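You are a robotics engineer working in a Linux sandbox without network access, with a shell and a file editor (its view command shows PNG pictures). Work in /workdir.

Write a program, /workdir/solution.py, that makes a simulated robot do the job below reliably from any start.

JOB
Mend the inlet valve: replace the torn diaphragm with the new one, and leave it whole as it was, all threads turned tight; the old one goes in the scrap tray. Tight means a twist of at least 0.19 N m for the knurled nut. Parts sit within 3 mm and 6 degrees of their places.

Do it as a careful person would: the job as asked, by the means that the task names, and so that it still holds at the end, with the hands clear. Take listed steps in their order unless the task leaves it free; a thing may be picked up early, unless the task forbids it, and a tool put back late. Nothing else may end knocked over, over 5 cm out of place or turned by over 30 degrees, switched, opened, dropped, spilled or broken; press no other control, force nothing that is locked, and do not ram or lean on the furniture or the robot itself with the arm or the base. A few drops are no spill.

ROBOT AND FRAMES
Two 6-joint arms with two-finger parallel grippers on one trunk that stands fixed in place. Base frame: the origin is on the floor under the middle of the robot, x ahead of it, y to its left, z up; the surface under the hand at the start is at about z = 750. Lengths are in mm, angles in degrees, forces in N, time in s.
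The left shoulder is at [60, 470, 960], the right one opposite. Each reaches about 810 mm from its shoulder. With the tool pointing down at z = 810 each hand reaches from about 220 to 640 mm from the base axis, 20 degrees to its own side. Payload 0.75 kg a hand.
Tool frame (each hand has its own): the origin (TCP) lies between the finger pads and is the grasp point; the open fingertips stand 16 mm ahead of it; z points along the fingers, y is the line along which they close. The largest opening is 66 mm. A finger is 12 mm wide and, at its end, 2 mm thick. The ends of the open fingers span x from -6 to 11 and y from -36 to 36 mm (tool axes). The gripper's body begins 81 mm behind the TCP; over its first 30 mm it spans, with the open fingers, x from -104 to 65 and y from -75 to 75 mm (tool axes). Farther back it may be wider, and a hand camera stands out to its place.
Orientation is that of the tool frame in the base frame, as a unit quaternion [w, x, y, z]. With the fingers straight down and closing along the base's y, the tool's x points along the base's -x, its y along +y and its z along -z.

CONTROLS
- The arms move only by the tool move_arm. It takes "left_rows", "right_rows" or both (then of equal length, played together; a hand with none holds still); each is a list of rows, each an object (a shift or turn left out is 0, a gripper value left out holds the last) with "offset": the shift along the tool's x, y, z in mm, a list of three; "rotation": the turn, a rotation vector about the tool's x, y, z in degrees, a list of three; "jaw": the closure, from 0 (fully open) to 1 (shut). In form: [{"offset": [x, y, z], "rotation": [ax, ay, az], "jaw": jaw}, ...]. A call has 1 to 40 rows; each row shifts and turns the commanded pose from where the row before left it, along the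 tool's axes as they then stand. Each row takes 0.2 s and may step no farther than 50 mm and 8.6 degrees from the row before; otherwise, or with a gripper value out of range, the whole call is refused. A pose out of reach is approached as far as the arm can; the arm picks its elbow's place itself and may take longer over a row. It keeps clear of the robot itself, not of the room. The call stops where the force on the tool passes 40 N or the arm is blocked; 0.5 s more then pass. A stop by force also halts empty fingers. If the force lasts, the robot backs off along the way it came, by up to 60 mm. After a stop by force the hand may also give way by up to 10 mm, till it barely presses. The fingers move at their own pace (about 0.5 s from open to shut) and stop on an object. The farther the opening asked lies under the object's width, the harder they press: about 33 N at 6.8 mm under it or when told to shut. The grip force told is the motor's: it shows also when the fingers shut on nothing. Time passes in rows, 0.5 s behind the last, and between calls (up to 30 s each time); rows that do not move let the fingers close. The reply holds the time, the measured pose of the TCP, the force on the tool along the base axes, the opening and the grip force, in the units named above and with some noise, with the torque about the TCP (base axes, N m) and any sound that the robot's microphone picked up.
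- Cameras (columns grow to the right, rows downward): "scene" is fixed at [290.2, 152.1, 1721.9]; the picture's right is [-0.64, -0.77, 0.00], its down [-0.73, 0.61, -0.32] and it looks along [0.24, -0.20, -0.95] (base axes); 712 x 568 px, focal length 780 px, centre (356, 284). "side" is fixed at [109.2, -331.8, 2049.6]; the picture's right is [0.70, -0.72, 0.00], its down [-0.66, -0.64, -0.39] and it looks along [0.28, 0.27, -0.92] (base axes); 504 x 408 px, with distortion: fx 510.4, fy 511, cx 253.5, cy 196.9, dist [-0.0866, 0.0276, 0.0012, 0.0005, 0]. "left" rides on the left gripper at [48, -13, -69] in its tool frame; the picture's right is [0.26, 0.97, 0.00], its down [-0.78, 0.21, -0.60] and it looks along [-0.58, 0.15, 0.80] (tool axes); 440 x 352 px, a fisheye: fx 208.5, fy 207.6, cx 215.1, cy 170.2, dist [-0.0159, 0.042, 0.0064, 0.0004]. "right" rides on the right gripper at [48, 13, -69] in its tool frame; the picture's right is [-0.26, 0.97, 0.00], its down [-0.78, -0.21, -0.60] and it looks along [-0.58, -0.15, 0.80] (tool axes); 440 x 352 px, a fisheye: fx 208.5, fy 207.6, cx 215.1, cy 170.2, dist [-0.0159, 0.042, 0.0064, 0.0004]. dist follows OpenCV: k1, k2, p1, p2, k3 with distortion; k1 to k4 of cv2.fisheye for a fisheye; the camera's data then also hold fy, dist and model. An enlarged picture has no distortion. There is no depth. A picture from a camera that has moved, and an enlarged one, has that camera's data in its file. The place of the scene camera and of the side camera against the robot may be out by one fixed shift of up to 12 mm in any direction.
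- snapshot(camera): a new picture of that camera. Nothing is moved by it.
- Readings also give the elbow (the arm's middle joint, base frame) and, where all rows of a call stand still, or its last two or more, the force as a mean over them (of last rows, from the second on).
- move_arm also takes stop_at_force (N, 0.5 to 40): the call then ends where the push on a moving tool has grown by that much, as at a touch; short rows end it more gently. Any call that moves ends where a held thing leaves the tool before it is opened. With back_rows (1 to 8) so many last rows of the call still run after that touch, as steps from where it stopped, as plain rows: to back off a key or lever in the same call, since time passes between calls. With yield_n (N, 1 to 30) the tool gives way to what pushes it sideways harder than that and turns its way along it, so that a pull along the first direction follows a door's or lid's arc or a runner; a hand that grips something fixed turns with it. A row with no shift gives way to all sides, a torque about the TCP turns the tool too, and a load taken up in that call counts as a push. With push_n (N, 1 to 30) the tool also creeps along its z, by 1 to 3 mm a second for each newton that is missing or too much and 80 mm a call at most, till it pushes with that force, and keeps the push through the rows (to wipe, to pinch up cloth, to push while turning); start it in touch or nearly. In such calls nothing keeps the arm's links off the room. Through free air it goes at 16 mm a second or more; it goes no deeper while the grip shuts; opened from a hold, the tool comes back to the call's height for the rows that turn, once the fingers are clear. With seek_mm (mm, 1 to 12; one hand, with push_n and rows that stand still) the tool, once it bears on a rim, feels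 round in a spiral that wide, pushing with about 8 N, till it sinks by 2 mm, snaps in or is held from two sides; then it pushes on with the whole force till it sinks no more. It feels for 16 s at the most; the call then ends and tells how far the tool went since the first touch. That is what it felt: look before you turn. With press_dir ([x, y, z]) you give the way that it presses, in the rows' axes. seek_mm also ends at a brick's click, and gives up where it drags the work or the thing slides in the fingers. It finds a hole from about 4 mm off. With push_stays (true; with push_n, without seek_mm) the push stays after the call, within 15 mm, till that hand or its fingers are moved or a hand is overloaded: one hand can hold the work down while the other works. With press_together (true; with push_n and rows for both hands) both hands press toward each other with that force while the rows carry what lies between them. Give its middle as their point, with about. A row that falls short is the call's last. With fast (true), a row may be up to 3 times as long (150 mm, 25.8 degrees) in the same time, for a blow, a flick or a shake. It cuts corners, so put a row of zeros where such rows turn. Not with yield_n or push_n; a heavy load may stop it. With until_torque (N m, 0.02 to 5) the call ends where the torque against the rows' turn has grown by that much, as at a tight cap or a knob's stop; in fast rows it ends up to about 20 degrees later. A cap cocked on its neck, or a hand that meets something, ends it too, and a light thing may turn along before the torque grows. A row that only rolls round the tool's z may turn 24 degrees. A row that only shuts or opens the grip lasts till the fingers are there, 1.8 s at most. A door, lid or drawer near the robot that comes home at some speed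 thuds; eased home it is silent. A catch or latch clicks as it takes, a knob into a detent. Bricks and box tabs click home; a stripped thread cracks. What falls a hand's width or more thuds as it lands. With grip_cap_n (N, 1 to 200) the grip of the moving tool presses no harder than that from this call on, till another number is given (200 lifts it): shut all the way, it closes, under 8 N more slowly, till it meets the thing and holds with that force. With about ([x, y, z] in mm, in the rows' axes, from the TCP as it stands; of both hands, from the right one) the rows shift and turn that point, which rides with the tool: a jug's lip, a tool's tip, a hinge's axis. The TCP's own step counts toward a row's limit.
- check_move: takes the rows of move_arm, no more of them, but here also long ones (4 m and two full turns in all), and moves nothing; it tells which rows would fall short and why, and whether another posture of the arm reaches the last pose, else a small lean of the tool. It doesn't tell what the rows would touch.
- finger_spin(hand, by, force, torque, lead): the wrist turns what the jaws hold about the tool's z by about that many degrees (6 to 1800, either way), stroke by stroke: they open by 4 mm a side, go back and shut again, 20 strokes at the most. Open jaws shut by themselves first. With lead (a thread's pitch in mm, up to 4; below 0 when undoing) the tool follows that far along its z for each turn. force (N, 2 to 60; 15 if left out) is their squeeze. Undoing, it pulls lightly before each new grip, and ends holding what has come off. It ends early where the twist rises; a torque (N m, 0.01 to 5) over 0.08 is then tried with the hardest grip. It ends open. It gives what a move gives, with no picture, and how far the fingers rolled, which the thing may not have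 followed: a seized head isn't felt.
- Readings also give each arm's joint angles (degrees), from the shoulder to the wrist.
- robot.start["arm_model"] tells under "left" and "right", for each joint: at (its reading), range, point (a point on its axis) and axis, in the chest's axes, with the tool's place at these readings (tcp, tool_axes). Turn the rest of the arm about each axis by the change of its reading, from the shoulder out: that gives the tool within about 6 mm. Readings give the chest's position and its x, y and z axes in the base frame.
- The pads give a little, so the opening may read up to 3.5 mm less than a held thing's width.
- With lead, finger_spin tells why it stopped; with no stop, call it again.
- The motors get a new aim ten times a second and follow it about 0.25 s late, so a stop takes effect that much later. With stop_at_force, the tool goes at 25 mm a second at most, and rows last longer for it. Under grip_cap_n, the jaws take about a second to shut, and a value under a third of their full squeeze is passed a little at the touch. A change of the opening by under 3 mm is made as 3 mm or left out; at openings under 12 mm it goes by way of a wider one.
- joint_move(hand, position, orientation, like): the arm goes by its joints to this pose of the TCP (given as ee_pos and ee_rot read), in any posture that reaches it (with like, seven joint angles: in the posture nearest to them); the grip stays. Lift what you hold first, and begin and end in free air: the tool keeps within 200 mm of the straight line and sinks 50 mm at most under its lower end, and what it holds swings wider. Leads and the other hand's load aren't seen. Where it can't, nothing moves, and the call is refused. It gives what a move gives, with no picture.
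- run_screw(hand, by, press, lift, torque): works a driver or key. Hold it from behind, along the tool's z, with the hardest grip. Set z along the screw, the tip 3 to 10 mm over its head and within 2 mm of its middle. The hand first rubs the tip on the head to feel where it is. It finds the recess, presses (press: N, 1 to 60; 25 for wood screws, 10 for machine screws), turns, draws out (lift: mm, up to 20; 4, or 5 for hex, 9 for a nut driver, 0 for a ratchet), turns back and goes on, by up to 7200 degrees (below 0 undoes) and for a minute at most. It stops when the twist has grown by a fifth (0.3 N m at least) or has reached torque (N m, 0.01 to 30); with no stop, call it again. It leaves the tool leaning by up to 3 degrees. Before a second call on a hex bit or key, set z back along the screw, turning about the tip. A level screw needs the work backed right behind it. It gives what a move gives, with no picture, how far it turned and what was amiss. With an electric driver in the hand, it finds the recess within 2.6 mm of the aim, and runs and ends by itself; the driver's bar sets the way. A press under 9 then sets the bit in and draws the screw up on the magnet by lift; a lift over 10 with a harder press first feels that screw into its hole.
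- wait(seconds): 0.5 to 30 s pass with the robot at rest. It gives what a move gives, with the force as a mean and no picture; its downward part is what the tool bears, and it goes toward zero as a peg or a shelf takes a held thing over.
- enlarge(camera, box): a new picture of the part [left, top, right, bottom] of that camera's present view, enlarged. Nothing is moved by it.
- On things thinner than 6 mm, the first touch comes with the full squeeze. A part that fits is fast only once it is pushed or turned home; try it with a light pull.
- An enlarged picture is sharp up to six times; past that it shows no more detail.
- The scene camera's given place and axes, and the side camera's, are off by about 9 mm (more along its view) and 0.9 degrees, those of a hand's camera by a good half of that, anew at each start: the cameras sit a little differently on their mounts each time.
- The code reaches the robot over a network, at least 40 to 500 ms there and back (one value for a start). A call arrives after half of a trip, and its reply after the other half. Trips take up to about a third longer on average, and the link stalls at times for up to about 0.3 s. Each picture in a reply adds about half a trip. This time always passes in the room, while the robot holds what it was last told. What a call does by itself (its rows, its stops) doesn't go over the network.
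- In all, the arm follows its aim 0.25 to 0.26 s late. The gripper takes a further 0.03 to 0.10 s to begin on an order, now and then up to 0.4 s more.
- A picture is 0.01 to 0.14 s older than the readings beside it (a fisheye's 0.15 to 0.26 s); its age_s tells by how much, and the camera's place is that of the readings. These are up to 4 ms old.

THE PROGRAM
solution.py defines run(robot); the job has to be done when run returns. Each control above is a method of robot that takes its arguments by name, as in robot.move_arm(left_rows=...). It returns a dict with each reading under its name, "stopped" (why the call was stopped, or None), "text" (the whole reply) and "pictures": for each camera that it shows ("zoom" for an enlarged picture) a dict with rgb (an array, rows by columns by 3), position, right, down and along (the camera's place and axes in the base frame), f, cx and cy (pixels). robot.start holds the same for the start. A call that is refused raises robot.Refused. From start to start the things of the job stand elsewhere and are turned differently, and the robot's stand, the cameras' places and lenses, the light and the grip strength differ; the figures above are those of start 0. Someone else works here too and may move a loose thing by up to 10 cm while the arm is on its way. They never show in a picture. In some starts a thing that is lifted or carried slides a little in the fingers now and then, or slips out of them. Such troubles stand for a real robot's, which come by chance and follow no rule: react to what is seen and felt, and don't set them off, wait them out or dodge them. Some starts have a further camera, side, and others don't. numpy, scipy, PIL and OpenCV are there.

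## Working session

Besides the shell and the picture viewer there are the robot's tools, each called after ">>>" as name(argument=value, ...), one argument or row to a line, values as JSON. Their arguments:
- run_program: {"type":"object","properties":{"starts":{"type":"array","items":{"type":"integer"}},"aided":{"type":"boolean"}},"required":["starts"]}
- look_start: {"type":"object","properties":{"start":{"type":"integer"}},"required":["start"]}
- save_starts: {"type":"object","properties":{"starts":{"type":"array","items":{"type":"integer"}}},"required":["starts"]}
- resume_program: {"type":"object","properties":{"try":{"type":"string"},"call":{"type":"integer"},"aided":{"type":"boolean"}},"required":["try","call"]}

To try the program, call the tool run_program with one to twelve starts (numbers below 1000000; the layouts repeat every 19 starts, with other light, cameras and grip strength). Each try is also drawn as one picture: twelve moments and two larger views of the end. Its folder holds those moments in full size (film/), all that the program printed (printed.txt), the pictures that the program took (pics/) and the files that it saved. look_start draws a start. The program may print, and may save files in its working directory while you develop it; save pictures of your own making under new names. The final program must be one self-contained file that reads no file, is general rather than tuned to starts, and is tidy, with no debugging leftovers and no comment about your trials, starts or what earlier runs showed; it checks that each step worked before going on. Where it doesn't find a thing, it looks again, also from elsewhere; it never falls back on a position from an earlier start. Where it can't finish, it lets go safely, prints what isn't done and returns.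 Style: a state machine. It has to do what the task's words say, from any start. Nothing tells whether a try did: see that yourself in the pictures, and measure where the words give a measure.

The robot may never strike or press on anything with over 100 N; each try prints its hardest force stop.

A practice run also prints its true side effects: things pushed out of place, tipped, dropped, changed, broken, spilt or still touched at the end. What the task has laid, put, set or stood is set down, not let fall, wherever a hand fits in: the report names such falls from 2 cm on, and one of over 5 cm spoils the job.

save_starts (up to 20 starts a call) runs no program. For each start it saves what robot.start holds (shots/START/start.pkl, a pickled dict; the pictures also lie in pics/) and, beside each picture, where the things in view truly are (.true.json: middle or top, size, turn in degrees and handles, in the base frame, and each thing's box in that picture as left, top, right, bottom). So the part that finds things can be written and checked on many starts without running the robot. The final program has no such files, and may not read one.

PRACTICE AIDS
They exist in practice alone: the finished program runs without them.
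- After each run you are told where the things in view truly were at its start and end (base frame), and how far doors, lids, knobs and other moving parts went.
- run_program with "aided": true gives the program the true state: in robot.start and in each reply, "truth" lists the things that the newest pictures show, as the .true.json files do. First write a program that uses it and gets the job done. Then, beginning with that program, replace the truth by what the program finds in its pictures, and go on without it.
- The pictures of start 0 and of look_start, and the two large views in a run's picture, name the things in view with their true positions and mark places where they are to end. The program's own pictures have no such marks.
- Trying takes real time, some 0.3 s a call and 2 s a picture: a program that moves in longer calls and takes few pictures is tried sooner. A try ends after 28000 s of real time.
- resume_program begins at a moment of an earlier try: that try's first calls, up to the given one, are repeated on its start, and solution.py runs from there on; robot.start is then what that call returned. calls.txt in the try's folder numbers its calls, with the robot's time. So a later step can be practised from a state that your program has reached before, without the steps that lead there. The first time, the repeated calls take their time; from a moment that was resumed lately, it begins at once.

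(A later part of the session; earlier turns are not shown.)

```bash
cd /workdir && cat src/h_survey.py src/i_bench.py
```

```text
# ---------------------------------------------------------------- calibration

def adjoint(pose):
    """Carries a small motion from the frame of pose to the frame that pose is given in."""
    rot, (x, y, z) = pose[:3, :3], pose[:3, 3]
    return np.block([[rot, np.array([[0, -z, y], [z, 0, -x], [-y, x, 0]]) @ rot], [np.zeros((3, 3)), rot]])


class Survey:
    """A Kalman filter over the valve's pose and each arm's joint offsets and camera mount."""

    OFFSETS = np.radians([0.6, 0.6, 0.6, 3.0, 3.0, 3.0])
    WANDER = np.radians([0.05, 0.03, 0.03, 0.04, 0.04, 0.04])

    def __init__(self, arms):
        self.arms = arms
        self.valve = None
        self.cover = np.zeros((6 + 12 * len(arms),) * 2)
        for arm in arms:
            joints, mount = self.slots(arm)
            self.cover[joints, joints] = np.diag(self.OFFSETS ** 2)
            self.cover[mount, mount] = spread(3, 3, 4, 0.5, 0.5, 0.5)

    def slots(self, arm):
        first = 6 + 12 * self.arms.index(arm)
        return slice(first, first + 6), slice(first + 6, first + 12)

    def place_valve(self, pose, doubt):
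        self.valve = pose
        self.cover[:6], self.cover[:, :6] = 0, 0
        self.cover[:6, :6] = doubt

    def slopes(self, arm, pose):
        """How a thing at pose seems to move in the camera, in its own axes, with the arm's unknowns."""
        tool, jacobian, _ = arm.chain.solve(arm.angles + arm.offsets)
        joints, mount = self.slots(arm)
        slopes = np.zeros((6, len(self.cover)))
        slopes[:, joints] = -adjoint(inv(pose) @ shift(*tool[:3, 3])) @ jacobian
        slopes[:, mount] = -adjoint(inv(pose) @ tool @ arm.mount)
        return slopes

    def valve_slopes(self, arm):
        slopes = self.slopes(arm, self.valve)
        slopes[:, :6] = np.eye(6)
        return slopes

    def doubt(self, slopes):
        return slopes @ self.cover @ slopes.T

    def wander(self, arm):
        joints = self.slots(arm)[0]
        self.cover[joints, joints] += np.diag(self.WANDER ** 2)

    def jolt(self, reach=1.5, twist=1.0):
        """The valve stands loose and may have slid on the board."""
        self.cover[:6, :6] += spread(reach, reach, 0, 0, 0, twist)

    def update(self, slopes, miss, noise):
        gain = self.cover @ slopes.T @ np.linalg.inv(self.doubt(slopes) + noise)
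        step = gain @ miss
        keep = np.eye(len(step)) - gain @ slopes
        self.cover = keep @ self.cover @ keep.T + gain @ noise @ gain.T
        if self.valve is not None:
            self.valve = self.valve @ from_vector(step[:6])
        for arm in self.arms:
            joints, mount = self.slots(arm)
            arm.offsets = arm.offsets + step[joints]
            arm.mount = arm.mount @ from_vector(step[mount])

    def slide_valve(self, pose, reach, twist):
        """The valve has been slid over the board to about this pose."""
        slid = inv(self.valve) @ pose
        self.valve = self.valve @ upright(*slid[:2, 3], 0, yaw_of(slid))
        self.jolt(reach, twist)

    def saw_valve(self, arm, fit):
        noise = np.linalg.inv(fit.info + 1e-6 * np.eye(6)) + spread(0.1, 0.1, 0.1, 0.04, 0.04, 0.04)
        miss = to_vector(inv(self.valve) @ arm.camera @ fit.pose)
        doubt = self.doubt(self.valve_slopes(arm)) + noise + spread(0.5, 0.5, 0.5, 0.3, 0.3, 0.3)
        if np.any(np.square(miss / 4)[[0, 1, 5]] > np.diag(doubt)[[0, 1, 5]]):
            self.slide_valve(arm.camera @ fit.pose, np.hypot(*miss[:2]) + 2, abs(miss[5]) / DEG + 1)
            miss = to_vector(inv(self.valve) @ arm.camera @ fit.pose)
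        curve = np.linalg.norm(miss[3:]) * np.linalg.norm(miss[:3])
        self.update(self.valve_slopes(arm), miss, noise + spread(curve, curve, curve, *[curve / 4] * 3))

    def mount_slopes(self, arm):
        slopes = np.zeros((6, len(self.cover)))
        slopes[:, self.slots(arm)[1]] = -adjoint(arm.mount)
        return slopes

    def saw_fingers(self, arm, fit):
        noise = np.linalg.inv(fit.info + 1e-6 * np.eye(6)) + spread(0.15, 0.15, 0.15, 0.3, 0.3, 0.3)
        self.update(self.mount_slopes(arm), to_vector(arm.mount @ fit.pose), noise)


# ---------------------------------------------------------------- what lies where

class Part:
    """A loose thing. It rides on its host (the survey's valve, an arm's camera, another part or None) at local."""

    def __init__(self, name, solids, seat=None, entry=0.0, grasp=0.0, opening=0, width=0.0, yaws=None, squeeze=200, thread=0.0, tilts=()):
        self.name, self.solids = name, solids
        self.seat = seat                            # its pose on what it belongs on
        self.entry = entry                          # how high over its seat it meets its guides
        self.grasp = grasp                          # the TCP's height over its foot
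        self.opening, self.width = opening, width   # the jaws' opening before and in the grip
        self.yaws = yaws                            # the hand's turns on it in degrees; None for a round part
        self.squeeze = squeeze                      # the cap on the grip's force
        self.thread = thread                        # how high over its seat it comes off its thread
        self.holders = []                           # the hosts on which it has a seat
        self.host, self.local = None, np.eye(4)
        self.origin = None                          # its host and its pose on that before it was lifted or lost
        self.lost = True
        self.seated = True                          # only then does it count as a piece of its host's model
        self.radius = radius_of(solids)
        self.middle = (corners_of(solids).min(0) + corners_of(solids).max(0)) / 2
        self.swing = 180 if solids is COIL else 90 if yaws else 0   # the turns that tell its poses apart
        rests = [resting(solids, np.radians(tilt)) for tilt in ((0, 0), *tilts)]
        self.rests = [shift(*-apply(rest, self.middle)[:2]) @ rest for rest in rests]   # upright, and toppled by its tilts

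    def sits_on(self, host):
        return self.host is host and self.seated

    def judge_seat(self):
        """Whether it was seen in its seat or on its thread. If so it is taken to lie just there, as there is little play."""
        miss = inv(self.seat) @ self.local
        height = np.clip(miss[2, 3], 0, self.thread)
        self.seated = (np.hypot(*miss[:2, 3]) < 3.2 and abs(miss[2, 3] - height) < 2.6 and lean_of(miss) < 5.5 * DEG
                       and (not self.yaws or abs(yaw_of(miss)) < 4.5 * DEG))
        if self.seated:
            self.local = self.seat @ upright(0, 0, height, yaw_of(miss))
        return self.seated


def ends_swapped(view, pose):
    """A nut is bored from below only. Gives 1 where the end in view belies a pose, -1 where it agrees, 0 where none shows."""
    facing = unit(inv(pose @ shift(z=6.6))[:3, 3])[2]
    rings = corners_of([disc('any', radius, 13.25 * (facing > 0)) for radius in (2, 3, 4, 7)])
    *inner, outer = log_colour(view.colours(view.project(apply(pose, rings)).reshape(4, -1, 2)))
    bored = np.mean(np.any((inner < outer.min(0) - 0.12) | (inner > outer.max(0) + 0.12), axis=2)) > 0.25
    return 0 if abs(facing) < 0.22 else 1 if bored == (facing > 0) else -1


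class Guess:
    """A way in which a lost part may lie, and how that has fared in the views so far."""

    def __init__(self, part, pile, pose, doubt):
        self.part, self.pile = part, pile   # the solids of the part with what may still ride on it, and the rider that would be missing
        pivot = adjoint(inv(pose) @ shift(*apply(pose, part.middle)))
        self.pose, self.doubt = pose, pivot @ doubt @ pivot.T
        self.tests, self.sightings = {}, {}   # by view: its fit, and whether the part's ends look swapped in it

    @property
    def merit(self):
        return sum(fit.count - fit.missed for fit in self.tests.values())

    @property
    def trust(self):
        """The share of the outline that was found in the two best views."""
        return sum(sorted(self.tests[view].share for view in self.sightings)[-2:]) / 2

    def test(self, view, camera, scenery):
        solids = self.pile[0]
        fit = fit_model(view, solids, inv(camera) @ self.pose, self.doubt, scenery)
        if not self.sightings:
            fit = max(fit, fit_model(view, solids, fit.pose, self.doubt / 2, scenery), key=lambda f: f.count)
        self.tests[view] = fit
        if fit.share > 0.45 and fit.count > 25:
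            self.sightings[view] = ends_swapped(view, fit.pose) if solids is NUT else 0
            self.pose = camera @ fit.pose
            self.doubt = np.linalg.inv(fit.info / 4 + np.linalg.inv(self.doubt)) + spread(1.5, 1.5, 1.5, 2, 2, 2)

    def refined(self, sights):
        """This guess, or one that leans away from it and fits the views clearly better."""
        middle, best = shift(*apply(self.pose, self.part.middle)), self
        for way in np.arange(0, 360, 60) * DEG:
            pose = middle @ turn(0.4 * np.cos(way), 0.4 * np.sin(way)) @ inv(middle) @ self.pose
            guess = Guess(self.part, self.pile, pose, spread(2, 2, 3, 8, 8, 6))
            for sight in sights + sights:
                guess.test(*sight)
            best = guess if guess.merit > max(best.merit, self.merit + 60) else best
        return best


class Bench:
    """The valve, its parts and the things round it, and the looks that keep their poses up to date."""

    def __init__(self, survey):
        self.survey = survey
        self.board = None
        self.tray = Part('scrap tray', TRAY, yaws=(0, 180))
        self.nuts = [Part('knurled nut', NUT, shift(x, 0, 102.3), 11.7, 20.2, 38, 23.8, thread=THREAD, tilts=[(0, 90)])
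                     for x in (-STUD, STUD)]
        self.yoke = Part('yoke', YOKE, shift(z=94.5), 19.5, 18.4, 46, 28.8, (0, 180))
        self.coil = Part('coil', COIL, shift(z=65), 39, 31, 54, 40, (45, 135), tilts=[(20, 88), (20, -88), (0, 180)])
        self.bonnet = Part('bonnet', BONNET, shift(z=42), 72, 53, 36, 19, (0, 180), tilts=[(105, 0), (0, 125)])
        self.ring = Part('spacer ring', RING, shift(z=14), 48, 18.4, 52, 37, tilts=[(0, 90)])
        self.spring = Part('spring', SPRING, shift(z=26.5), 7, 19, 26, 10.9, tilts=[(0, 90)])
        self.plunger = Part('plunger', PLUNGER, shift(z=13.6), 8, 27, 26, 10.4, tilts=[(0, 90)])
        self.old, self.new = (Part(name, diaphragm_solids(stuff), shift(z=30.4), 10.4, 28, 30, 16, squeeze=16, tilts=[(0, 119)])
                              for name, stuff in (('torn diaphragm', 'brown'), ('new diaphragm', 'blue')))
        self.upper = self.nuts + [self.yoke, self.coil, self.bonnet]
        self.stack = [self.new, self.bonnet, self.ring, self.coil, self.yoke]   # in the order in which they go on
        self.parts = [self.ring, self.spring, self.plunger, self.old, self.new] + self.upper + [self.tray]   # riders first
        for part in self.upper + [self.old, self.new]:
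            part.holders = [survey]
        self.plunger.holders, self.spring.holders, self.ring.holders = [self.old, self.new], [self.plunger], [self.bonnet]
        for part in self.upper + [self.ring, self.spring, self.plunger, self.old]:
            part.host, part.local, part.lost = part.holders[0], part.seat, False

    @property
    def level(self):
        """The height of the board's top."""
        return self.survey.valve[2, 3]

    def frame(self, host):
        if host is None:
            return np.eye(4)
        if isinstance(host, Part):
            return self.pose(host)
        return host.camera if isinstance(host, Arm) else host.valve

    def pose(self, part):
        return self.frame(part.host) @ part.local

    def hand_over(self, part, host, pose=None):
        part.host, part.local = host, inv(self.frame(host)) @ (self.pose(part) if pose is None else pose)

    def held_by(self, arm):
        return next((part for part in self.parts if part.host is arm), None)

    def bearer(self, host):
        """What bears a pile of parts in the end: the survey's valve, an arm or None."""
        return self.bearer(host.host) if isinstance(host, Part) else host

    def lying(self):
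        """The known things that lie about on the board and the table."""
        return [part for part in self.parts if part.host is None and not part.lost]

    def missing(self, host):
        return isinstance(host, Part) and (host.lost or self.missing(host.host))

    def body(self):
        """The bare valve. While the bonnet is off, its recess shows the colour of the diaphragm in it."""
        inside = [part for part in (self.old, self.new) if part.host is self.survey and self.bonnet.host is not self.survey]
        return BODY + [disc(part.solids[0].stuff, 19.55, 40.8) for part in inside]

    def model(self, thing):
        """The solids of a part or of the valve with what rides on it, and the list of all that they stand for."""
        if thing is self.survey:
            solids, riders = self.body(), [part for part in self.upper if part.host is thing]
        else:
            solids, riders = thing.solids, [part for part in self.parts if part.host is thing and thing is not self.tray]
        members = [thing]
        for rider in (part for part in riders if part.seated):
            more, within = self.model(rider)
            solids = solids + [solid.moved(rider.local, fit=rider is not self.ring) for solid in more]   # the ring has much play
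            members += within
        return solids, members

    def things(self, without=()):
        """All that is known but some things, as a scene."""
        valve = self.survey.valve
        things = [(STAND, np.eye(4)), (TABLE, shift(z=TABLE_TOP if valve is None else self.level - BOARD_THICKNESS))]
        if self.board is not None:
            things.append((BOARD, self.board))
        if valve is not None:
            things += [(TRAY_FLOOR if part is self.tray else part.solids, self.pose(part))
                       for part in self.parts if not self.missing(part) and part not in without]
            things += [] if self.survey in without else [(self.body(), valve)]
        return things

    def scenery(self, eye, without=()):
        """The same as a camera is to see it."""
        return eye.own_parts() + [(solids, inv(eye.camera) @ pose) for solids, pose in self.things(without)]

    def standing(self):
        """The scene without what the hands carry."""
        return self.things([part for part in self.parts if isinstance(self.bearer(part), Arm)])

    def meets(self, start, rays):
        """The heights at which rays from a point meet what stands about, and the stuffs there."""
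        rays = unit(np.array(rays))
        far, stuff = cast([(solids, shift(*-start) @ pose) for solids, pose in self.standing()], rays)
        return np.maximum(start[2] + far * rays[:, 2], self.level - BOARD_THICKNESS), stuff

    def support(self, place):
        """The height of what would bear a small thing at a place."""
        rays = [(x, y, -1000) for x in (-7, 0, 7) for y in (-7, 0, 7)]
        return np.median(self.meets(np.r_[place[:2], self.level + 1000], rays)[0])

    def fit(self, eye, thing, pose, doubt, new_view=True):
        """Fit a thing's model, from a pose with the covariance doubt, to an enlarged view."""
        solids, members = self.model(thing)
        in_camera = inv(eye.camera) @ pose
        if new_view:
            sway = 2.5 * np.sqrt(doubt[0, 0]) * eye.lens['f'] / np.linalg.norm(in_camera[:3, 3])
            eye.zoom(apply(pose, corners_of(solids)), 8 + min(sway, 30))
        others = self.scenery(eye, members)
        if thing is self.survey and self.board is None:
            others.append((BOARD, in_camera))
        guess = in_camera if self.bearer(thing) is eye else inv(eye.camera) @ pose
        fit = fit_model(eye.view, solids, guess, doubt, others)
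        for _ in range(2):
            if fit.share > 0.85 or doubt[0, 0] < 16:
                break
            fit = max(fit, fit_model(eye.view, solids, fit.pose, doubt / 4, others), key=lambda f: f.share)
        return fit

    def see_valve(self, arm):
        """Fit the valve to a new picture. Tells whether it was found; glare may blot out much of it."""
        survey = self.survey
        survey.wander(arm)
        doubt = 1.5 * survey.doubt(survey.valve_slopes(arm)) + spread(0.7, 0.7, 0.7, 0.3, 0.3, 0.3)
        fit = self.fit(arm, survey, survey.valve, doubt)
        if fit.share < 0.7:
            fit = max(fit, self.fit(arm, survey, survey.valve, doubt + spread(6, 6, 0, 0, 0, 5), False), key=lambda f: f.share)
        miss = pose_gap(survey.valve, arm.camera @ fit.pose)
        expected = np.linalg.norm(miss[:3]) < 2.5 and np.linalg.norm(miss[3:]) < 1.5 * DEG
        if fit.share > (0.35 if expected else 0.6) and fit.count > (30 if expected else 50):
            survey.saw_valve(arm, fit)
            return True
        return False

    def see_part(self, eye, part, doubt, least=0.42, new_view=True):
        """Fit a part to a picture; doubt is the covariance of its present pose. Tells whether it was found."""
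        fit = self.fit(eye, part, self.pose(part), doubt, new_view)
        if fit.share > least and fit.count > 25:
            self.hand_over(part, part.host, eye.camera @ fit.pose)
            return True
        return False

    def see_fingers(self, arm):
        """Tie the camera's mount to the fingers that it sees."""
        arm.zoom(apply(arm.tool, [[x, y * (arm.opening / 2 + 8), z] for x in (-15, 20) for y in (-1, 1) for z in (22, -15)]))
        doubt = 1.5 * self.survey.doubt(self.survey.mount_slopes(arm)) + spread(0.5, 0.5, 0.5, 0.2, 0.2, 0.2)
        fit = fit_model(arm.view, finger_solids(arm.opening, fit=True), inv(arm.mount), doubt, self.scenery(arm)[1:])
        if fit.share > 0.6:
            self.survey.saw_fingers(arm, fit)

    def search_valve(self, eye, around, reach, swing):
        """Search a camera's whole picture for the valve, within reach (mm) and swing (degrees) of the pose around."""
        best = Fit(np.eye(4))
        for number, (_, pose) in enumerate(eye.snapshot().likely_poses(self.model(self.survey)[0], around, reach, swing)):
            fit = self.fit(eye, self.survey, pose, spread(6, 6, 4, 2.5, 2.5, 7))
            best = fit if fit.share > best.share and fit.count > 100 else best
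            if best.share > 0.8 and (swing < 180 or number > 0):
                break
        return best if best.share > 0.6 else None

    # ---- lost parts

    def lose(self, part):
        if not part.lost and not isinstance(part.host, Arm):
            part.origin = part.host, part.local
        self.hand_over(part, None)
        part.lost = True

    def seats_near(self, part, place, reach=30):
        seats = [self.frame(host) @ part.seat for host in part.holders if not self.missing(host)]
        return [seat for seat in seats if apart(seat[:3, 3], place) < reach]

    def has_room(self, part, pose):
        """Whether a part can have a pose: in the guides of a seat, or else without sticking in anything."""
        corners = apply(pose, corners_of(part.solids))
        gaps = [solid.gaps(apply(inv(at), corners)).min() for solids, at in self.standing() for solid in solids if solid.stuff not in GROUNDS]
        return bool(self.seats_near(part, pose[:3, 3], 8)) or min(gaps) > -4.5

    def matches(self, snapshot, part, rest, place, reach):
        """The scores and poses of what looks like a part in one of its rests, level with a place and within reach of it."""
        swing = part.swing if abs(rest[2, 2]) > 0.99 else 180
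        models = [[solid.moved(rest) for solid in solids] for solids, _ in self.piles(part)[:2]]
        return [(score, pose @ rest) for solids in models for score, pose in snapshot.likely_poses(solids, shift(*place), reach, swing, 3)]

    def suspects(self, snapshot, part, rest, place, reach):
        """The scores and places of those matches that no known thing of the same stuff accounts for."""
        eye = snapshot.camera[:3, 3]
        for score, pose in self.matches(snapshot, part, rest, np.r_[place[:2], self.level], reach):
            ray = apply(pose, part.middle) - eye
            (height,), (stuff,) = self.meets(eye, [ray])
            if STUFF_NAMES[stuff] != part.solids[0].stuff:
                yield score, eye + ray * (1 + (height - self.level) / ray[2])

    def piles(self, part):
        """The models of a part alone and with more and more of what rode on it, each with the first rider that it lacks."""
        rider = next((other for other in self.parts if other.host is part), None)
        more = self.piles(rider) if rider else []
        return [(part.solids, rider)] + [(part.solids + [solid.moved(rider.local) for solid in solids], gone) for solids, gone in more]

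    def guesses(self, snapshot, part, place):
        """The ways in which a part may lie near a place: as the picture suggests, or in the guides of a seat."""
        levels = {max(round(self.support(place) - self.level), 0), 0}
        matches = [match for rest in part.rests for level in levels
                   for match in self.matches(snapshot, part, rest, np.r_[place[:2], self.level + level - 3], 40)]
        poses = [(pose, spread(4, 4, 5, 7, 7, 7)) for _, pose in sorted(matches, key=lambda match: -match[0])[:8]]
        for seat in self.seats_near(part, place):
            seat = seat @ turn(z=yaw_of(inv(seat) @ part.local))
            poses += [(shift(z=height) @ seat, spread(1.5, 1.5, 3, 4, 4, 6)) for height in np.linspace(0, part.entry, 3)]
        return [Guess(part, pile, pose, doubt) for pose, doubt in poses for pile in self.piles(part)]

    def accept(self, guess):
        """Note where a lost part has been found, and on what."""
        part, pose, gone = guess.part, guess.pose, guess.pile[1]
        if sum(guess.sightings.values()) > 0:
            pose = pose @ shift(*2 * part.middle) @ DOWN
        if part.swing == 90 and abs(yaw_of(inv(part.local) @ pose)) > np.pi / 2:
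            pose = pose @ turn(z=np.pi)
        part.local, part.lost = pose, False
        for host in part.holders:
            miss = inv(self.frame(host) @ part.seat) @ pose
            if np.hypot(*miss[:2, 3]) < 5 and -5 < miss[2, 3] < part.entry - 2 and lean_of(miss) < 20 * DEG:
                self.hand_over(part, host)
                part.judge_seat()
        if part is self.old and outside(self.tray.local, TRAY_HALF, apply(pose, part.middle)) < -15:
            self.hand_over(part, self.tray)
        if gone:
            self.lose(gone)
```

```bash
cd /workdir && cat src/j_ground.py && sed -n 1,290p src/k_hand.py
```

```text
# ---------------------------------------------------------------- the free places

CELL = 4.0
XS, YS = np.arange(120, 800, CELL), np.arange(-560, 560, CELL)
PLACES = np.dstack(np.meshgrid(XS, YS, indexing='ij'))
NUT_REACH = 566.0   # how far from a shoulder the fingers still point straight down on a nut with ease
FINGER_ROOM = 36.0


def outside(pose, half, points):
    """How far level points lie outside a rectangle; below zero inside it."""
    local = (np.asarray(points)[..., :2] - pose[:2, 3]) @ levelled(pose)[:2, :2]
    gaps = np.abs(local) - half
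    return np.linalg.norm(np.maximum(gaps, 0), axis=-1) + np.minimum(gaps.max(-1), 0)


def floor_at(bench, places):
    """The height of the board or the table."""
    return bench.level - BOARD_THICKNESS * (outside(bench.board, BOARD_HALF, places) > 0)


def studs_of(valve):
    return apply(valve, [[x, 0, STUD_TOP] for x in (-STUD, STUD)])


def farther_stud(valve, arm):
    return apart(studs_of(valve), arm.chain.shoulder).max()


def find_board(snapshots, valve):
    """The board's pose, from the patch round the valve that is yellower than the table."""
    wood = np.zeros(PLACES.shape[:2], bool)
    near = apart(PLACES, valve[:3, 3]) < 350
    for snapshot in snapshots:
        seen = snapshot.layer(snapshot.features(1.0), XS, YS, valve[2, 3])
        bright = seen[..., 0] > np.percentile(seen[near, 0], 85) - 1.8
        yellow = np.uint8(np.clip(100 + 25 * seen[..., 2], 0, 255))
        split = cv2.threshold(yellow[bright & near], 0, 255, cv2.THRESH_OTSU)[0]
        wood |= bright & (yellow > split)
    wood = cv2.morphologyEx(np.uint8(wood), cv2.MORPH_OPEN, np.ones((7, 7)))
    labels = cv2.connectedComponents(cv2.morphologyEx(wood, cv2.MORPH_CLOSE, np.ones((7, 7))))[1]
    counts = np.bincount(labels[near], minlength=2)[1:]
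    patch = PLACES[labels == 1 + np.argmax(counts)]
    if len(patch) * CELL ** 2 < 2 * np.prod(BOARD_HALF):
        raise Trouble('the board is not in sight')
    middle, (length, width), angle = cv2.minAreaRect(np.float32(patch))
    pose = upright(*middle, valve[2, 3], (angle + 90 * (length < width)) * DEG)

    def misfit(trial):
        gaps = outside(trial, BOARD_HALF, PLACES[rim])
        return np.sum(np.where(wood[rim] > 0, 1, -1) * np.tanh(gaps / CELL))

    rim = np.abs(outside(pose, BOARD_HALF, PLACES)) < 40
    for size in (8, 8, 8, 4, 4, 2, 2, 1):
        steps = [upright(size * x, size * y, 0, size * yaw / 300) for x, y, yaw in np.mgrid[-1:2, -1:2, -1:2].reshape(3, -1).T]
        pose = min((pose @ step for step in steps), key=misfit)
    return pose


class Ground:
    """Where the table and the board were seen bare, and how much level room there is round each place."""

    def __init__(self, bench, snapshots):
        self.bench = bench
        gaps = outside(bench.board, BOARD_HALF, PLACES)
        self.room = np.zeros(gaps.shape)
        for surface, height in ((gaps < 0, bench.level), (gaps > 0, bench.level - BOARD_THICKNESS)):
            bare = np.zeros(gaps.shape, bool)
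            for snapshot in snapshots:
                seen = snapshot.layer(snapshot.features(1.0), XS, YS, height)
                plain = surface & (seen[..., 3] < 0.3 * EDGE_WEIGHT) & (seen[..., 0] > np.percentile(seen[gaps < 0, 0], 85) - 1.8)
                if np.sum(plain & (gaps < 80)) > 200:
                    usual = np.median(seen[plain & (gaps < 80)], axis=0)
                    bare |= plain & np.all(np.abs(seen - usual)[..., :3] < [1.1, 0.8, 0.8], axis=2)
            self.room = np.maximum(self.room, CELL * cv2.distanceTransform(np.pad(np.uint8(bare), 1), cv2.DIST_L2, 5)[1:-1, 1:-1])
        self.spots = {}

    def is_open(self, place):
        """Whether a place lies on or by the bare surfaces, rather than among what else stands on the table."""
        return apart(PLACES[self.room > 20], place).min(initial=np.inf) < 90 or outside(self.bench.board, BOARD_HALF, place) < 10

    def reserve(self, part, arms, valves):
        """Choose a place for a part that the arms reach, clear of the valve at each of some poses."""
        bench = self.bench
        own = max(part.radius, FINGER_ROOM)
        others = [(other.radius, other.local[:3, 3]) for other in bench.lying() if other is not part]
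        others += [(other.radius, spot[:3, 3]) for other, spot in self.spots.items() if other is not part]
        lack = 4 * np.maximum(part.radius + 10 - self.room, 0)
        cost = 0.5 * np.maximum(part.radius + 30 - self.room, 0) + 0.1 * apart(PLACES, valves[0][:3, 3])
        cost += 0.3 * np.maximum(STAND_EDGE + 115 - PLACES[..., 0], 0)
        for radius, place in others:
            lack += np.maximum(own + max(radius, FINGER_ROOM) + 8 - apart(PLACES, place), 0)
        for arm in arms:
            reach = apart(PLACES, arm.chain.shoulder)
            lack += np.maximum(reach - 560, 0) + np.maximum(250 - reach, 0)
            cost += 0.3 * np.maximum(np.abs(reach - 410) - 70, 0)
        for stud in np.vstack([studs_of(valve) for valve in valves]):
            lack += np.maximum(part.radius + 80 - apart(PLACES, stud), 0)
            cost += np.maximum(145 - apart(PLACES, stud), 0)
        best = np.unravel_index(np.argmin(cost + 10 * lack), cost.shape)
        if lack[best] > 25:
            raise Trouble(f'there is no free place for the {part.name}')
        self.spots[part] = shift(*PLACES[best], floor_at(bench, PLACES[best]))
        return self.spots[part]

    def slide_for(self, arm):
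        """The pose nearest to the valve's own at which an arm reaches both nuts and nothing is in the way."""
        bench, valve = self.bench, self.bench.survey.valve
        rim = apply(valve, [[x, y, 0] for x in np.linspace(-76, 76, 9) for y in np.linspace(-48, 48, 7)])[:, :2]
        slides = np.mgrid[-130:131:5, -130:131:5].reshape(2, -1).T
        reach = apart(studs_of(valve)[:, :2] + slides[:, None], arm.chain.shoulder).max(1)
        cost = np.linalg.norm(slides, axis=1) + 3 * np.maximum(reach - NUT_REACH, 0) + 20 * np.maximum(reach - NUT_REACH - 10, 0)
        outward = unit((valve[:3, 3] - arm.chain.shoulder)[:2])
        cost += 2 * np.maximum(np.abs(slides @ [-outward[1], outward[0]]) - 0.15 * np.abs(slides @ outward) - 3, 0)
        cost += 3 * np.maximum(outside(bench.board, BOARD_HALF, rim + slides[:, None]).max(1) - 8, 0)
        for part in bench.lying():
            half = TRAY_HALF if part is bench.tray else np.full(2, 0.85 * part.radius)
            gaps = np.min([outside(part.local, half, rim + share * slides[:, None]) for share in (0.4, 0.7, 1)], axis=(0, 2))
            wanted = min(10, outside(part.local, half, rim).min())
            cost += np.minimum(10 * np.maximum(wanted - gaps, 0), 60 if part is bench.new else np.inf)
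        if farther_stud(valve, arm) < NUT_REACH + 6:
            return valve
        return shift(*slides[np.argmin(cost)]) @ valve


# ---------------------------------------------------------------- handling the parts

CLEAR = 146.0   # height over the board at which a fingertip or a carried part passes over the valve
# The hand's outline in the tool's frame: x from and to, half the width, and the z that it comes down to.
HAND_BOXES = [(-104, 65, 75, -81), (25, 75, 36, -52)]
# Where the tries at a seat are aimed, along the tool's x and y.
AIMS = [(0, 0), (0, 0), (0.9, 0), (-0.9, 0), (0, 0.9), (0, -0.9), (1.7, 0), (-1.7, 0), (0, 0), (0, 0)]
# Viewpoints: the tool's lean, the way that it leans and its roll (degrees), and the camera's distance.
SURVEY_VIEWS = [(0, 0, -45, 230), (25, 0, 0, 220), (18, 70, 60, 220), (18, -70, -70, 220),
                (0, 0, 140, 200), (0, 0, -140, 200), (10, 0, 90, 200)]
SEARCH_ROLLS = (0, 100, -100)
ANY_TURN = np.arange(0, 360, 30) * DEG
PINCH = 12.0   # how far ahead of the TCP the fingertips hold a part
MOST_LEAN = 39 * DEG   # beyond this the hand's body comes down as far as the fingertips
STROKE = 160 * DEG   # the wrist rolls a nut from this far on one side to as far on the other
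SIDE_PUSH = 6.0   # the most, in N, that the soft waist is asked for; more would wind it up like a spring
SNUG, TIGHT = 0.11, 0.28   # readings of the twist in N m; the wrist's own friction is in them


def body_gap(points):
    """How near some points, given in the tool's frame, come to the hand's body."""
    x, y, z = points.T
    return min(np.linalg.norm(np.maximum([low - x, x - high, np.abs(y) - half, z - depth], 0), axis=0).min()
               for low, high, half, depth in HAND_BOXES)


class Hand:
    """What one arm does with the valve and its parts."""

    def __init__(self, arm, bench):
        self.arm, self.bench, self.survey = arm, bench, bench.survey
        self.gripped = None      # the load's pose in the camera's frame as it was gripped
        self.gripped_at = None   # the tool's height at that moment

    # ---- getting about

    def cruising_height(self):
        part = self.bench.held_by(self.arm)
        level = TABLE_TOP + BOARD_THICKNESS if self.survey.valve is None else self.bench.level
        return level + CLEAR + max(16.4, part.grasp if part else 0)

    def go(self, pose, jaw=None):
        """Rise clear of everything, and go to a pose in free air."""
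        self.arm.rise(self.cruising_height(), 20.0)
        self.arm.travel(self.arm.eased(pose), jaw)

    def go_over(self, pose, jaw=None):
        self.go(shift(z=max(self.cruising_height() - pose[2, 3], 0)) @ pose, jaw)

    def park(self):
        place = np.array([330, 430 * self.arm.sign, 1000])
        if np.linalg.norm(self.arm.tool[:3, 3] - place) > 60:
            self.go(shift(*place) @ DOWN)

    def face(self, target, lean, way, roll, distance):
        """Bring the camera to look at a point, leaning farther out where the reach calls for it."""
        arm = self.arm
        outward = np.arctan2(*(target - arm.chain.shoulder)[1::-1])
        for more in range(0, 65, 5):
            x, y = (lean * DEG * f(outward + way * DEG) + more * DEG * f(outward) for f in (np.cos, np.sin))
            rot = (turn(y, -x) @ turn(z=outward + roll * DEG) @ DOWN)[:3, :3]
            sight, offset = rot @ [-0.34, 0, 0.94], rot @ arm.mount[:3, 3]
            back = max(distance, (self.cruising_height() + 3 - target[2] + offset[2]) / max(-sight[2], 0.3))
            pose = rigid(rot, target - back * sight - offset)
            if arm.reaches(pose, 33):
                return self.go_over(pose, None if self.bench.held_by(arm) else FULL_OPENING)
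        raise Trouble(f'the {arm.name} arm gets no view of a place')

    def clearance(self, tool, valve=None):
        """How far the hand's body stays from the studs."""
        return body_gap(apply(inv(tool) @ shift(z=8), studs_of(self.survey.valve if valve is None else valve)))

    def crowding(self, tool, opening):
        """How awkwardly near the open hand comes to anything; infinite where it would touch."""
        ends = [finger.corners.reshape(2, 4, 3) for finger in finger_solids(opening)]
        rings = np.vstack([np.linspace(tip, tip + 1.3 * (root - tip), 14) for tip, root in ends])
        fingers = np.vstack([rings, (rings + np.roll(rings, 1, axis=1)) / 2]).reshape(-1, 3)
        body = [(x, y, depth) for low, high, half, depth in HAND_BOXES for x in (low, high) for y in (-half, 0, half)]
        margins = np.r_[np.zeros(len(fingers)), np.full(len(body), 7)]
        gap = np.inf
        for solids, pose in self.bench.standing():
            points = apply(inv(pose) @ tool, np.vstack([fingers, body]))
            gap = min(gap, body_gap(apply(inv(tool) @ pose, corners_of(solids))) - 7, *((solid.gaps(points) - margins).min() for solid in solids))
        return np.inf if gap < 0 else 0.7 * max(4 - gap, 0)

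    def effort(self, tool):
        """How awkward a pose of the tool is."""
        if not self.arm.reaches(tool, 18):
            return np.inf
        angles = self.arm.angles_for(tool)
        return abs(angles[5]) + 0.3 * max(20 - self.clearance(tool), 0) + 10 * max(35 * DEG - angles[2], 0) + 5 * lean_of(tool @ DOWN)

    def handiest(self, choices, cost):
        costs = [cost(choice) for choice in choices]
        if np.isinf(min(costs)):
            raise Trouble(f'the {self.arm.name} arm does not reach far enough')
        return choices[int(np.argmin(costs))]

    # ---- looking

    def find_valve(self, swing=45):
        """Search for the valve round where it was thought to be, from one side after another."""
        for roll in SEARCH_ROLLS:
            self.face(apply(self.survey.valve, [0, 0, 50]), 0, 0, roll, 320)
            fit = self.bench.search_valve(self.arm, self.survey.valve, 150, swing)
            if fit:
                return self.survey.saw_valve(self.arm, fit)
            swing = max(swing, 85)
        raise Trouble('the valve is not to be found')

    def calibrate(self):
        """Learn the arm's errors by looking at the valve from all round, and at the fingers."""
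        seen = 0
        for view in SURVEY_VIEWS:
            self.face(apply(self.survey.valve, [0, 0, 60]), *view)
            if self.bench.see_valve(self.arm):
                seen += 1
            else:
                self.find_valve()
        if seen < 4:
            raise Trouble(f'the {self.arm.name} camera does not see the valve well')
        for opening in (24, 46):
            self.arm.open_to(opening)
            self.bench.see_fingers(self.arm)

    def scan(self, place):
        """Pictures of a place and what is round it, from several sides."""
        snapshots = []
        for roll in SEARCH_ROLLS:
            self.face(np.r_[place[:2], self.bench.level], 0, 0, roll, 320)
            snapshots.append(self.arm.snapshot())
        return snapshots

    def examine(self, part, place):
        """Look closely, from several sides, whether a lost part lies at a place and how. Gives the best guess, or None."""
        arm, bench = self.arm, self.bench
        guesses, sights = [], []
        for roll in SEARCH_ROLLS:
            self.face(place, 0, 0, roll, 200)
            guesses = guesses or bench.guesses(arm.snapshot(), part, place)
            if guesses:
                arm.zoom(np.vstack([apply(guess.pose, corners_of(guess.pile[0])) for guess in guesses]), 10)
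                sights.append((arm.view, arm.camera, bench.scenery(arm)))
            for guess in guesses:
                guess.test(*sights[-1])
            guesses = guesses if any(guess.sightings for guess in guesses) else []
        guesses = [guess for guess in guesses if guess.sightings]
        if guesses:
            guesses.append(max(guesses, key=lambda guess: guess.merit).refined(sights))
        guesses = [guess for guess in guesses if guess.trust > 0.53 and bench.has_room(part, guess.pose)]
        return max(guesses, key=lambda guess: guess.merit, default=None)

    def look(self, part, reach=2.0, lean=0.5):
        """Fit a part that is not in a hand; reach (mm) and lean (degrees) tell how unsure its pose is."""
        return self.bench.see_part(self.arm, part, spread(reach, reach, min(reach, 1.5), lean, lean, 2 * reach if part.yaws else 0.1))

    def look_at(self, thing, reach):
        """Bring the pose of the valve, or of a pile of parts that lies about, up to date."""
        while isinstance(thing, Part) and thing.host is not None:
            thing = thing.host
        if thing is self.survey:
            if not self.bench.see_valve(self.arm):
                raise Trouble('the valve is not where it was')
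        elif not (self.bench.see_part(self.arm, thing, spread(reach, reach, 1.5, reach / 2, reach / 2, reach if thing.yaws else 0.1), 0.6)
                  or self.look(thing, 8.0, 3.0)):
            raise Trouble(f'the {thing.name} is not where it was', thing)

    def look_at_load(self, part):
        """Find how a part lies in the fingers. It is taken to lie as it was gripped unless it has clearly slid."""
        for scale in (1, 4):
            part.local = self.gripped
            pivot = adjoint(inv(self.bench.pose(part)) @ self.arm.tool @ shift(x=2, z=12))
            doubt = pivot @ spread(0.8 * scale, 0.5, 0.5 * scale, 0.7, 1.5 * scale, 1.5 if part.yaws else 0.1) @ pivot.T
            found = self.bench.see_part(self.arm, part, doubt, 0.4, new_view=scale == 1)
            slid = to_vector(inv(self.gripped) @ part.local)
            if found and (scale > 1 or slid @ np.linalg.solve(doubt, slid) < 12):
                self.gripped = self.gripped if scale == 1 else part.local
                return
        part.local = self.gripped

    def holds(self, part):
        return abs(self.arm.opening - part.width) < (3.6 if part.squeeze < 20 else 2.6)

    def check_load(self, part):
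        if not self.holds(part):
            raise Trouble(f'the {part.name} has slipped out of the fingers', part)
        self.look_at_load(part)

    def spring_shows(self):
        """Whether the latest view shows the spring on top of the plunger: copper is much redder than steel."""
        view, pose = self.arm.view, inv(self.arm.camera) @ self.bench.pose(self.bench.plunger)
        facing = pose @ turn(z=np.arctan2(*inv(pose)[1::-1, 3]))
        patch = np.array([[5, y, z] for y in (-1.5, 0, 1.5) for z in np.arange(-4, 4, 0.5)])
        steel, copper = (np.median(log_colour(view.colours(view.project(apply(facing @ shift(z=height), patch))[None]))[..., 1])
                         for height in (20, 33))
        return copper - steel > 0.3

    def check_plunger(self):
        """A plunger that slips may leave its spring between the fingertips."""
        arm, bench = self.arm, self.bench
        if bench.spring.host is not bench.plunger or self.spring_shows():
            return
        bench.plunger.host, bench.plunger.local = bench.plunger.origin
        fit = max((bench.fit(arm, bench.spring, arm.tool @ shift(1.5, 0, depth) @ DOWN, spread(1, 0.7, 2, 2, 3, 0.1))
                   for depth in range(5, 28, 3)), key=lambda fit: fit.share * fit.count)
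        if fit.share > 0.4:
            bench.spring.host, bench.spring.local = arm, fit.pose
            self.gripped, bench.spring.origin = fit.pose, (bench.plunger, bench.spring.seat)
            raise Trouble('the spring came up without the plunger')
        bench.plunger.host, bench.plunger.local = arm, self.gripped

    # ---- moving parts

    def turns(self, part, host, tool):
        """The turns about a round part's axis that may be given to the tool. In the valve it keeps in line with the studs."""
        if self.bench.bearer(host) is not self.survey or part in self.bench.nuts:
            return ANY_TURN
        return yaw_of(self.survey.valve) - yaw_of(tool @ DOWN) + (np.array([0, 180]) - 15 * self.arm.sign) * DEG

    def grasp_on(self, part, yaw=0.0, lean=0.0):
        """The tool's pose in the part's frame. The pads' middle lies a little towards the camera."""
        aside = 0 if part in self.bench.nuts and not lean else 1.5 + 1.5 * abs(np.sin(lean))
        return upright(0, 0, part.grasp - PINCH, yaw) @ turn(y=-lean) @ DOWN @ shift(-aside, 0, -PINCH)

    def grasps(self, part):
        """The grips that take a part straight from its top."""
        tool = self.bench.pose(part) @ self.grasp_on(part)
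        return [self.grasp_on(part, yaw) for yaw in (np.radians(part.yaws) if part.yaws else self.turns(part, part.host, tool))]

    def hindrance(self, part, grasp):
        """The crowding at a grip on a part that lies about. A part that was seen near the floor is taken to lie on it."""
        if part.host is not None:
            return 0
        hover = lowest(part.solids, part.local) - floor_at(self.bench, part.local[:3, 3])
        return self.crowding(shift(z=-hover if hover < 5 else 0) @ part.local @ grasp, part.opening)

    def best_pinch(self, part):
        """The cost of the best grip on a part, however it lies, and that grip. It has to lean towards a toppled part's top."""
        pose, choices, best = self.bench.pose(part), [], (np.inf, None)
        floor, level = lowest(part.solids, pose), np.arctan2(pose[2, 1], pose[2, 0])
        yaws = np.radians(part.yaws) if part is self.bench.yoke else level + np.arange(0, 360, 15) * DEG
        fingers = finger_solids(part.width)
        for yaw, lean in itertools.product(yaws, np.arange(-165, 166, 3) * DEG):
            tool = pose @ self.grasp_on(part, yaw, lean)
            if lean_of(tool @ DOWN) < MOST_LEAN + 2 * DEG:
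                tool = shift(z=max(floor + 1.8 - lowest(fingers, tool), 0)) @ tool
                choices.append((abs(lean) + 20 * max(abs(lean) - MOST_LEAN, 0), tool))
        for cost, tool in sorted(choices, key=lambda choice: choice[0]):
            if cost < best[0]:
                cost += self.effort(tool)
            if cost < best[0]:
                best = min(best, (cost + self.hindrance(part, inv(pose) @ tool), inv(pose) @ tool), key=lambda choice: choice[0])
        return best

    def has_at_hand(self, part, valve=None):
        """Whether a part stands upright on the board or the table, where the hand gets straight down on it."""
        pose = self.bench.pose(part)
        return lean_of(pose) < 6 * DEG and pose[2, 3] < self.bench.level + 8 and any(
            self.arm.reaches(levelled(pose) @ grasp, 34) and self.clearance(levelled(pose) @ grasp, valve) > 12
            and np.isfinite(self.hindrance(part, grasp)) for grasp in self.grasps(part))

    def tool_for(self, part, pose):
        """The tool's pose that gives the held part a pose."""
        return pose @ inv(self.arm.mount @ part.local)

    def pick(self, part, grasp=None):
        """Grip a part, straight from its top unless another grip is given, and lift it clear."""
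        arm, bench = self.arm, self.bench
        if part.host is arm:
            return
        if grasp is None:
            stands = [bench.pose(part)] + ([self.survey.valve @ part.seat] if part.yaws else [])
            grasp = self.handiest(self.grasps(part), lambda grasp: self.hindrance(part, grasp) + sum(self.effort(pose @ grasp) for pose in stands))
        self.go_over(bench.pose(part) @ grasp @ shift(z=-52), part.opening)
        for back, reach in ((52, 3.0), (24, 1.5)):
            arm.step_to(arm.eased(bench.pose(part) @ grasp @ shift(z=-back)))
            self.look_at(part, reach)
        if np.linalg.norm(arm.settle(bench.pose(part) @ grasp, 0.9, 1.5)) > 3.5:
            raise Trouble(f'the hand does not get down to the {part.name}', part)
        arm.open_to(0, grip_cap_n=part.squeeze if part.squeeze > 20 or bench.plunger.host is part else 5)
        if not self.holds(part):
            raise Trouble(f'the grip on the {part.name} is {arm.opening} mm wide', part)
        self.take(part)
        arm.rise(arm.tool[2, 3] + 8, 2.0)
        self.lift(part)

    def take(self, part):
        """Note that a gripped part goes with the hand from now on."""
```

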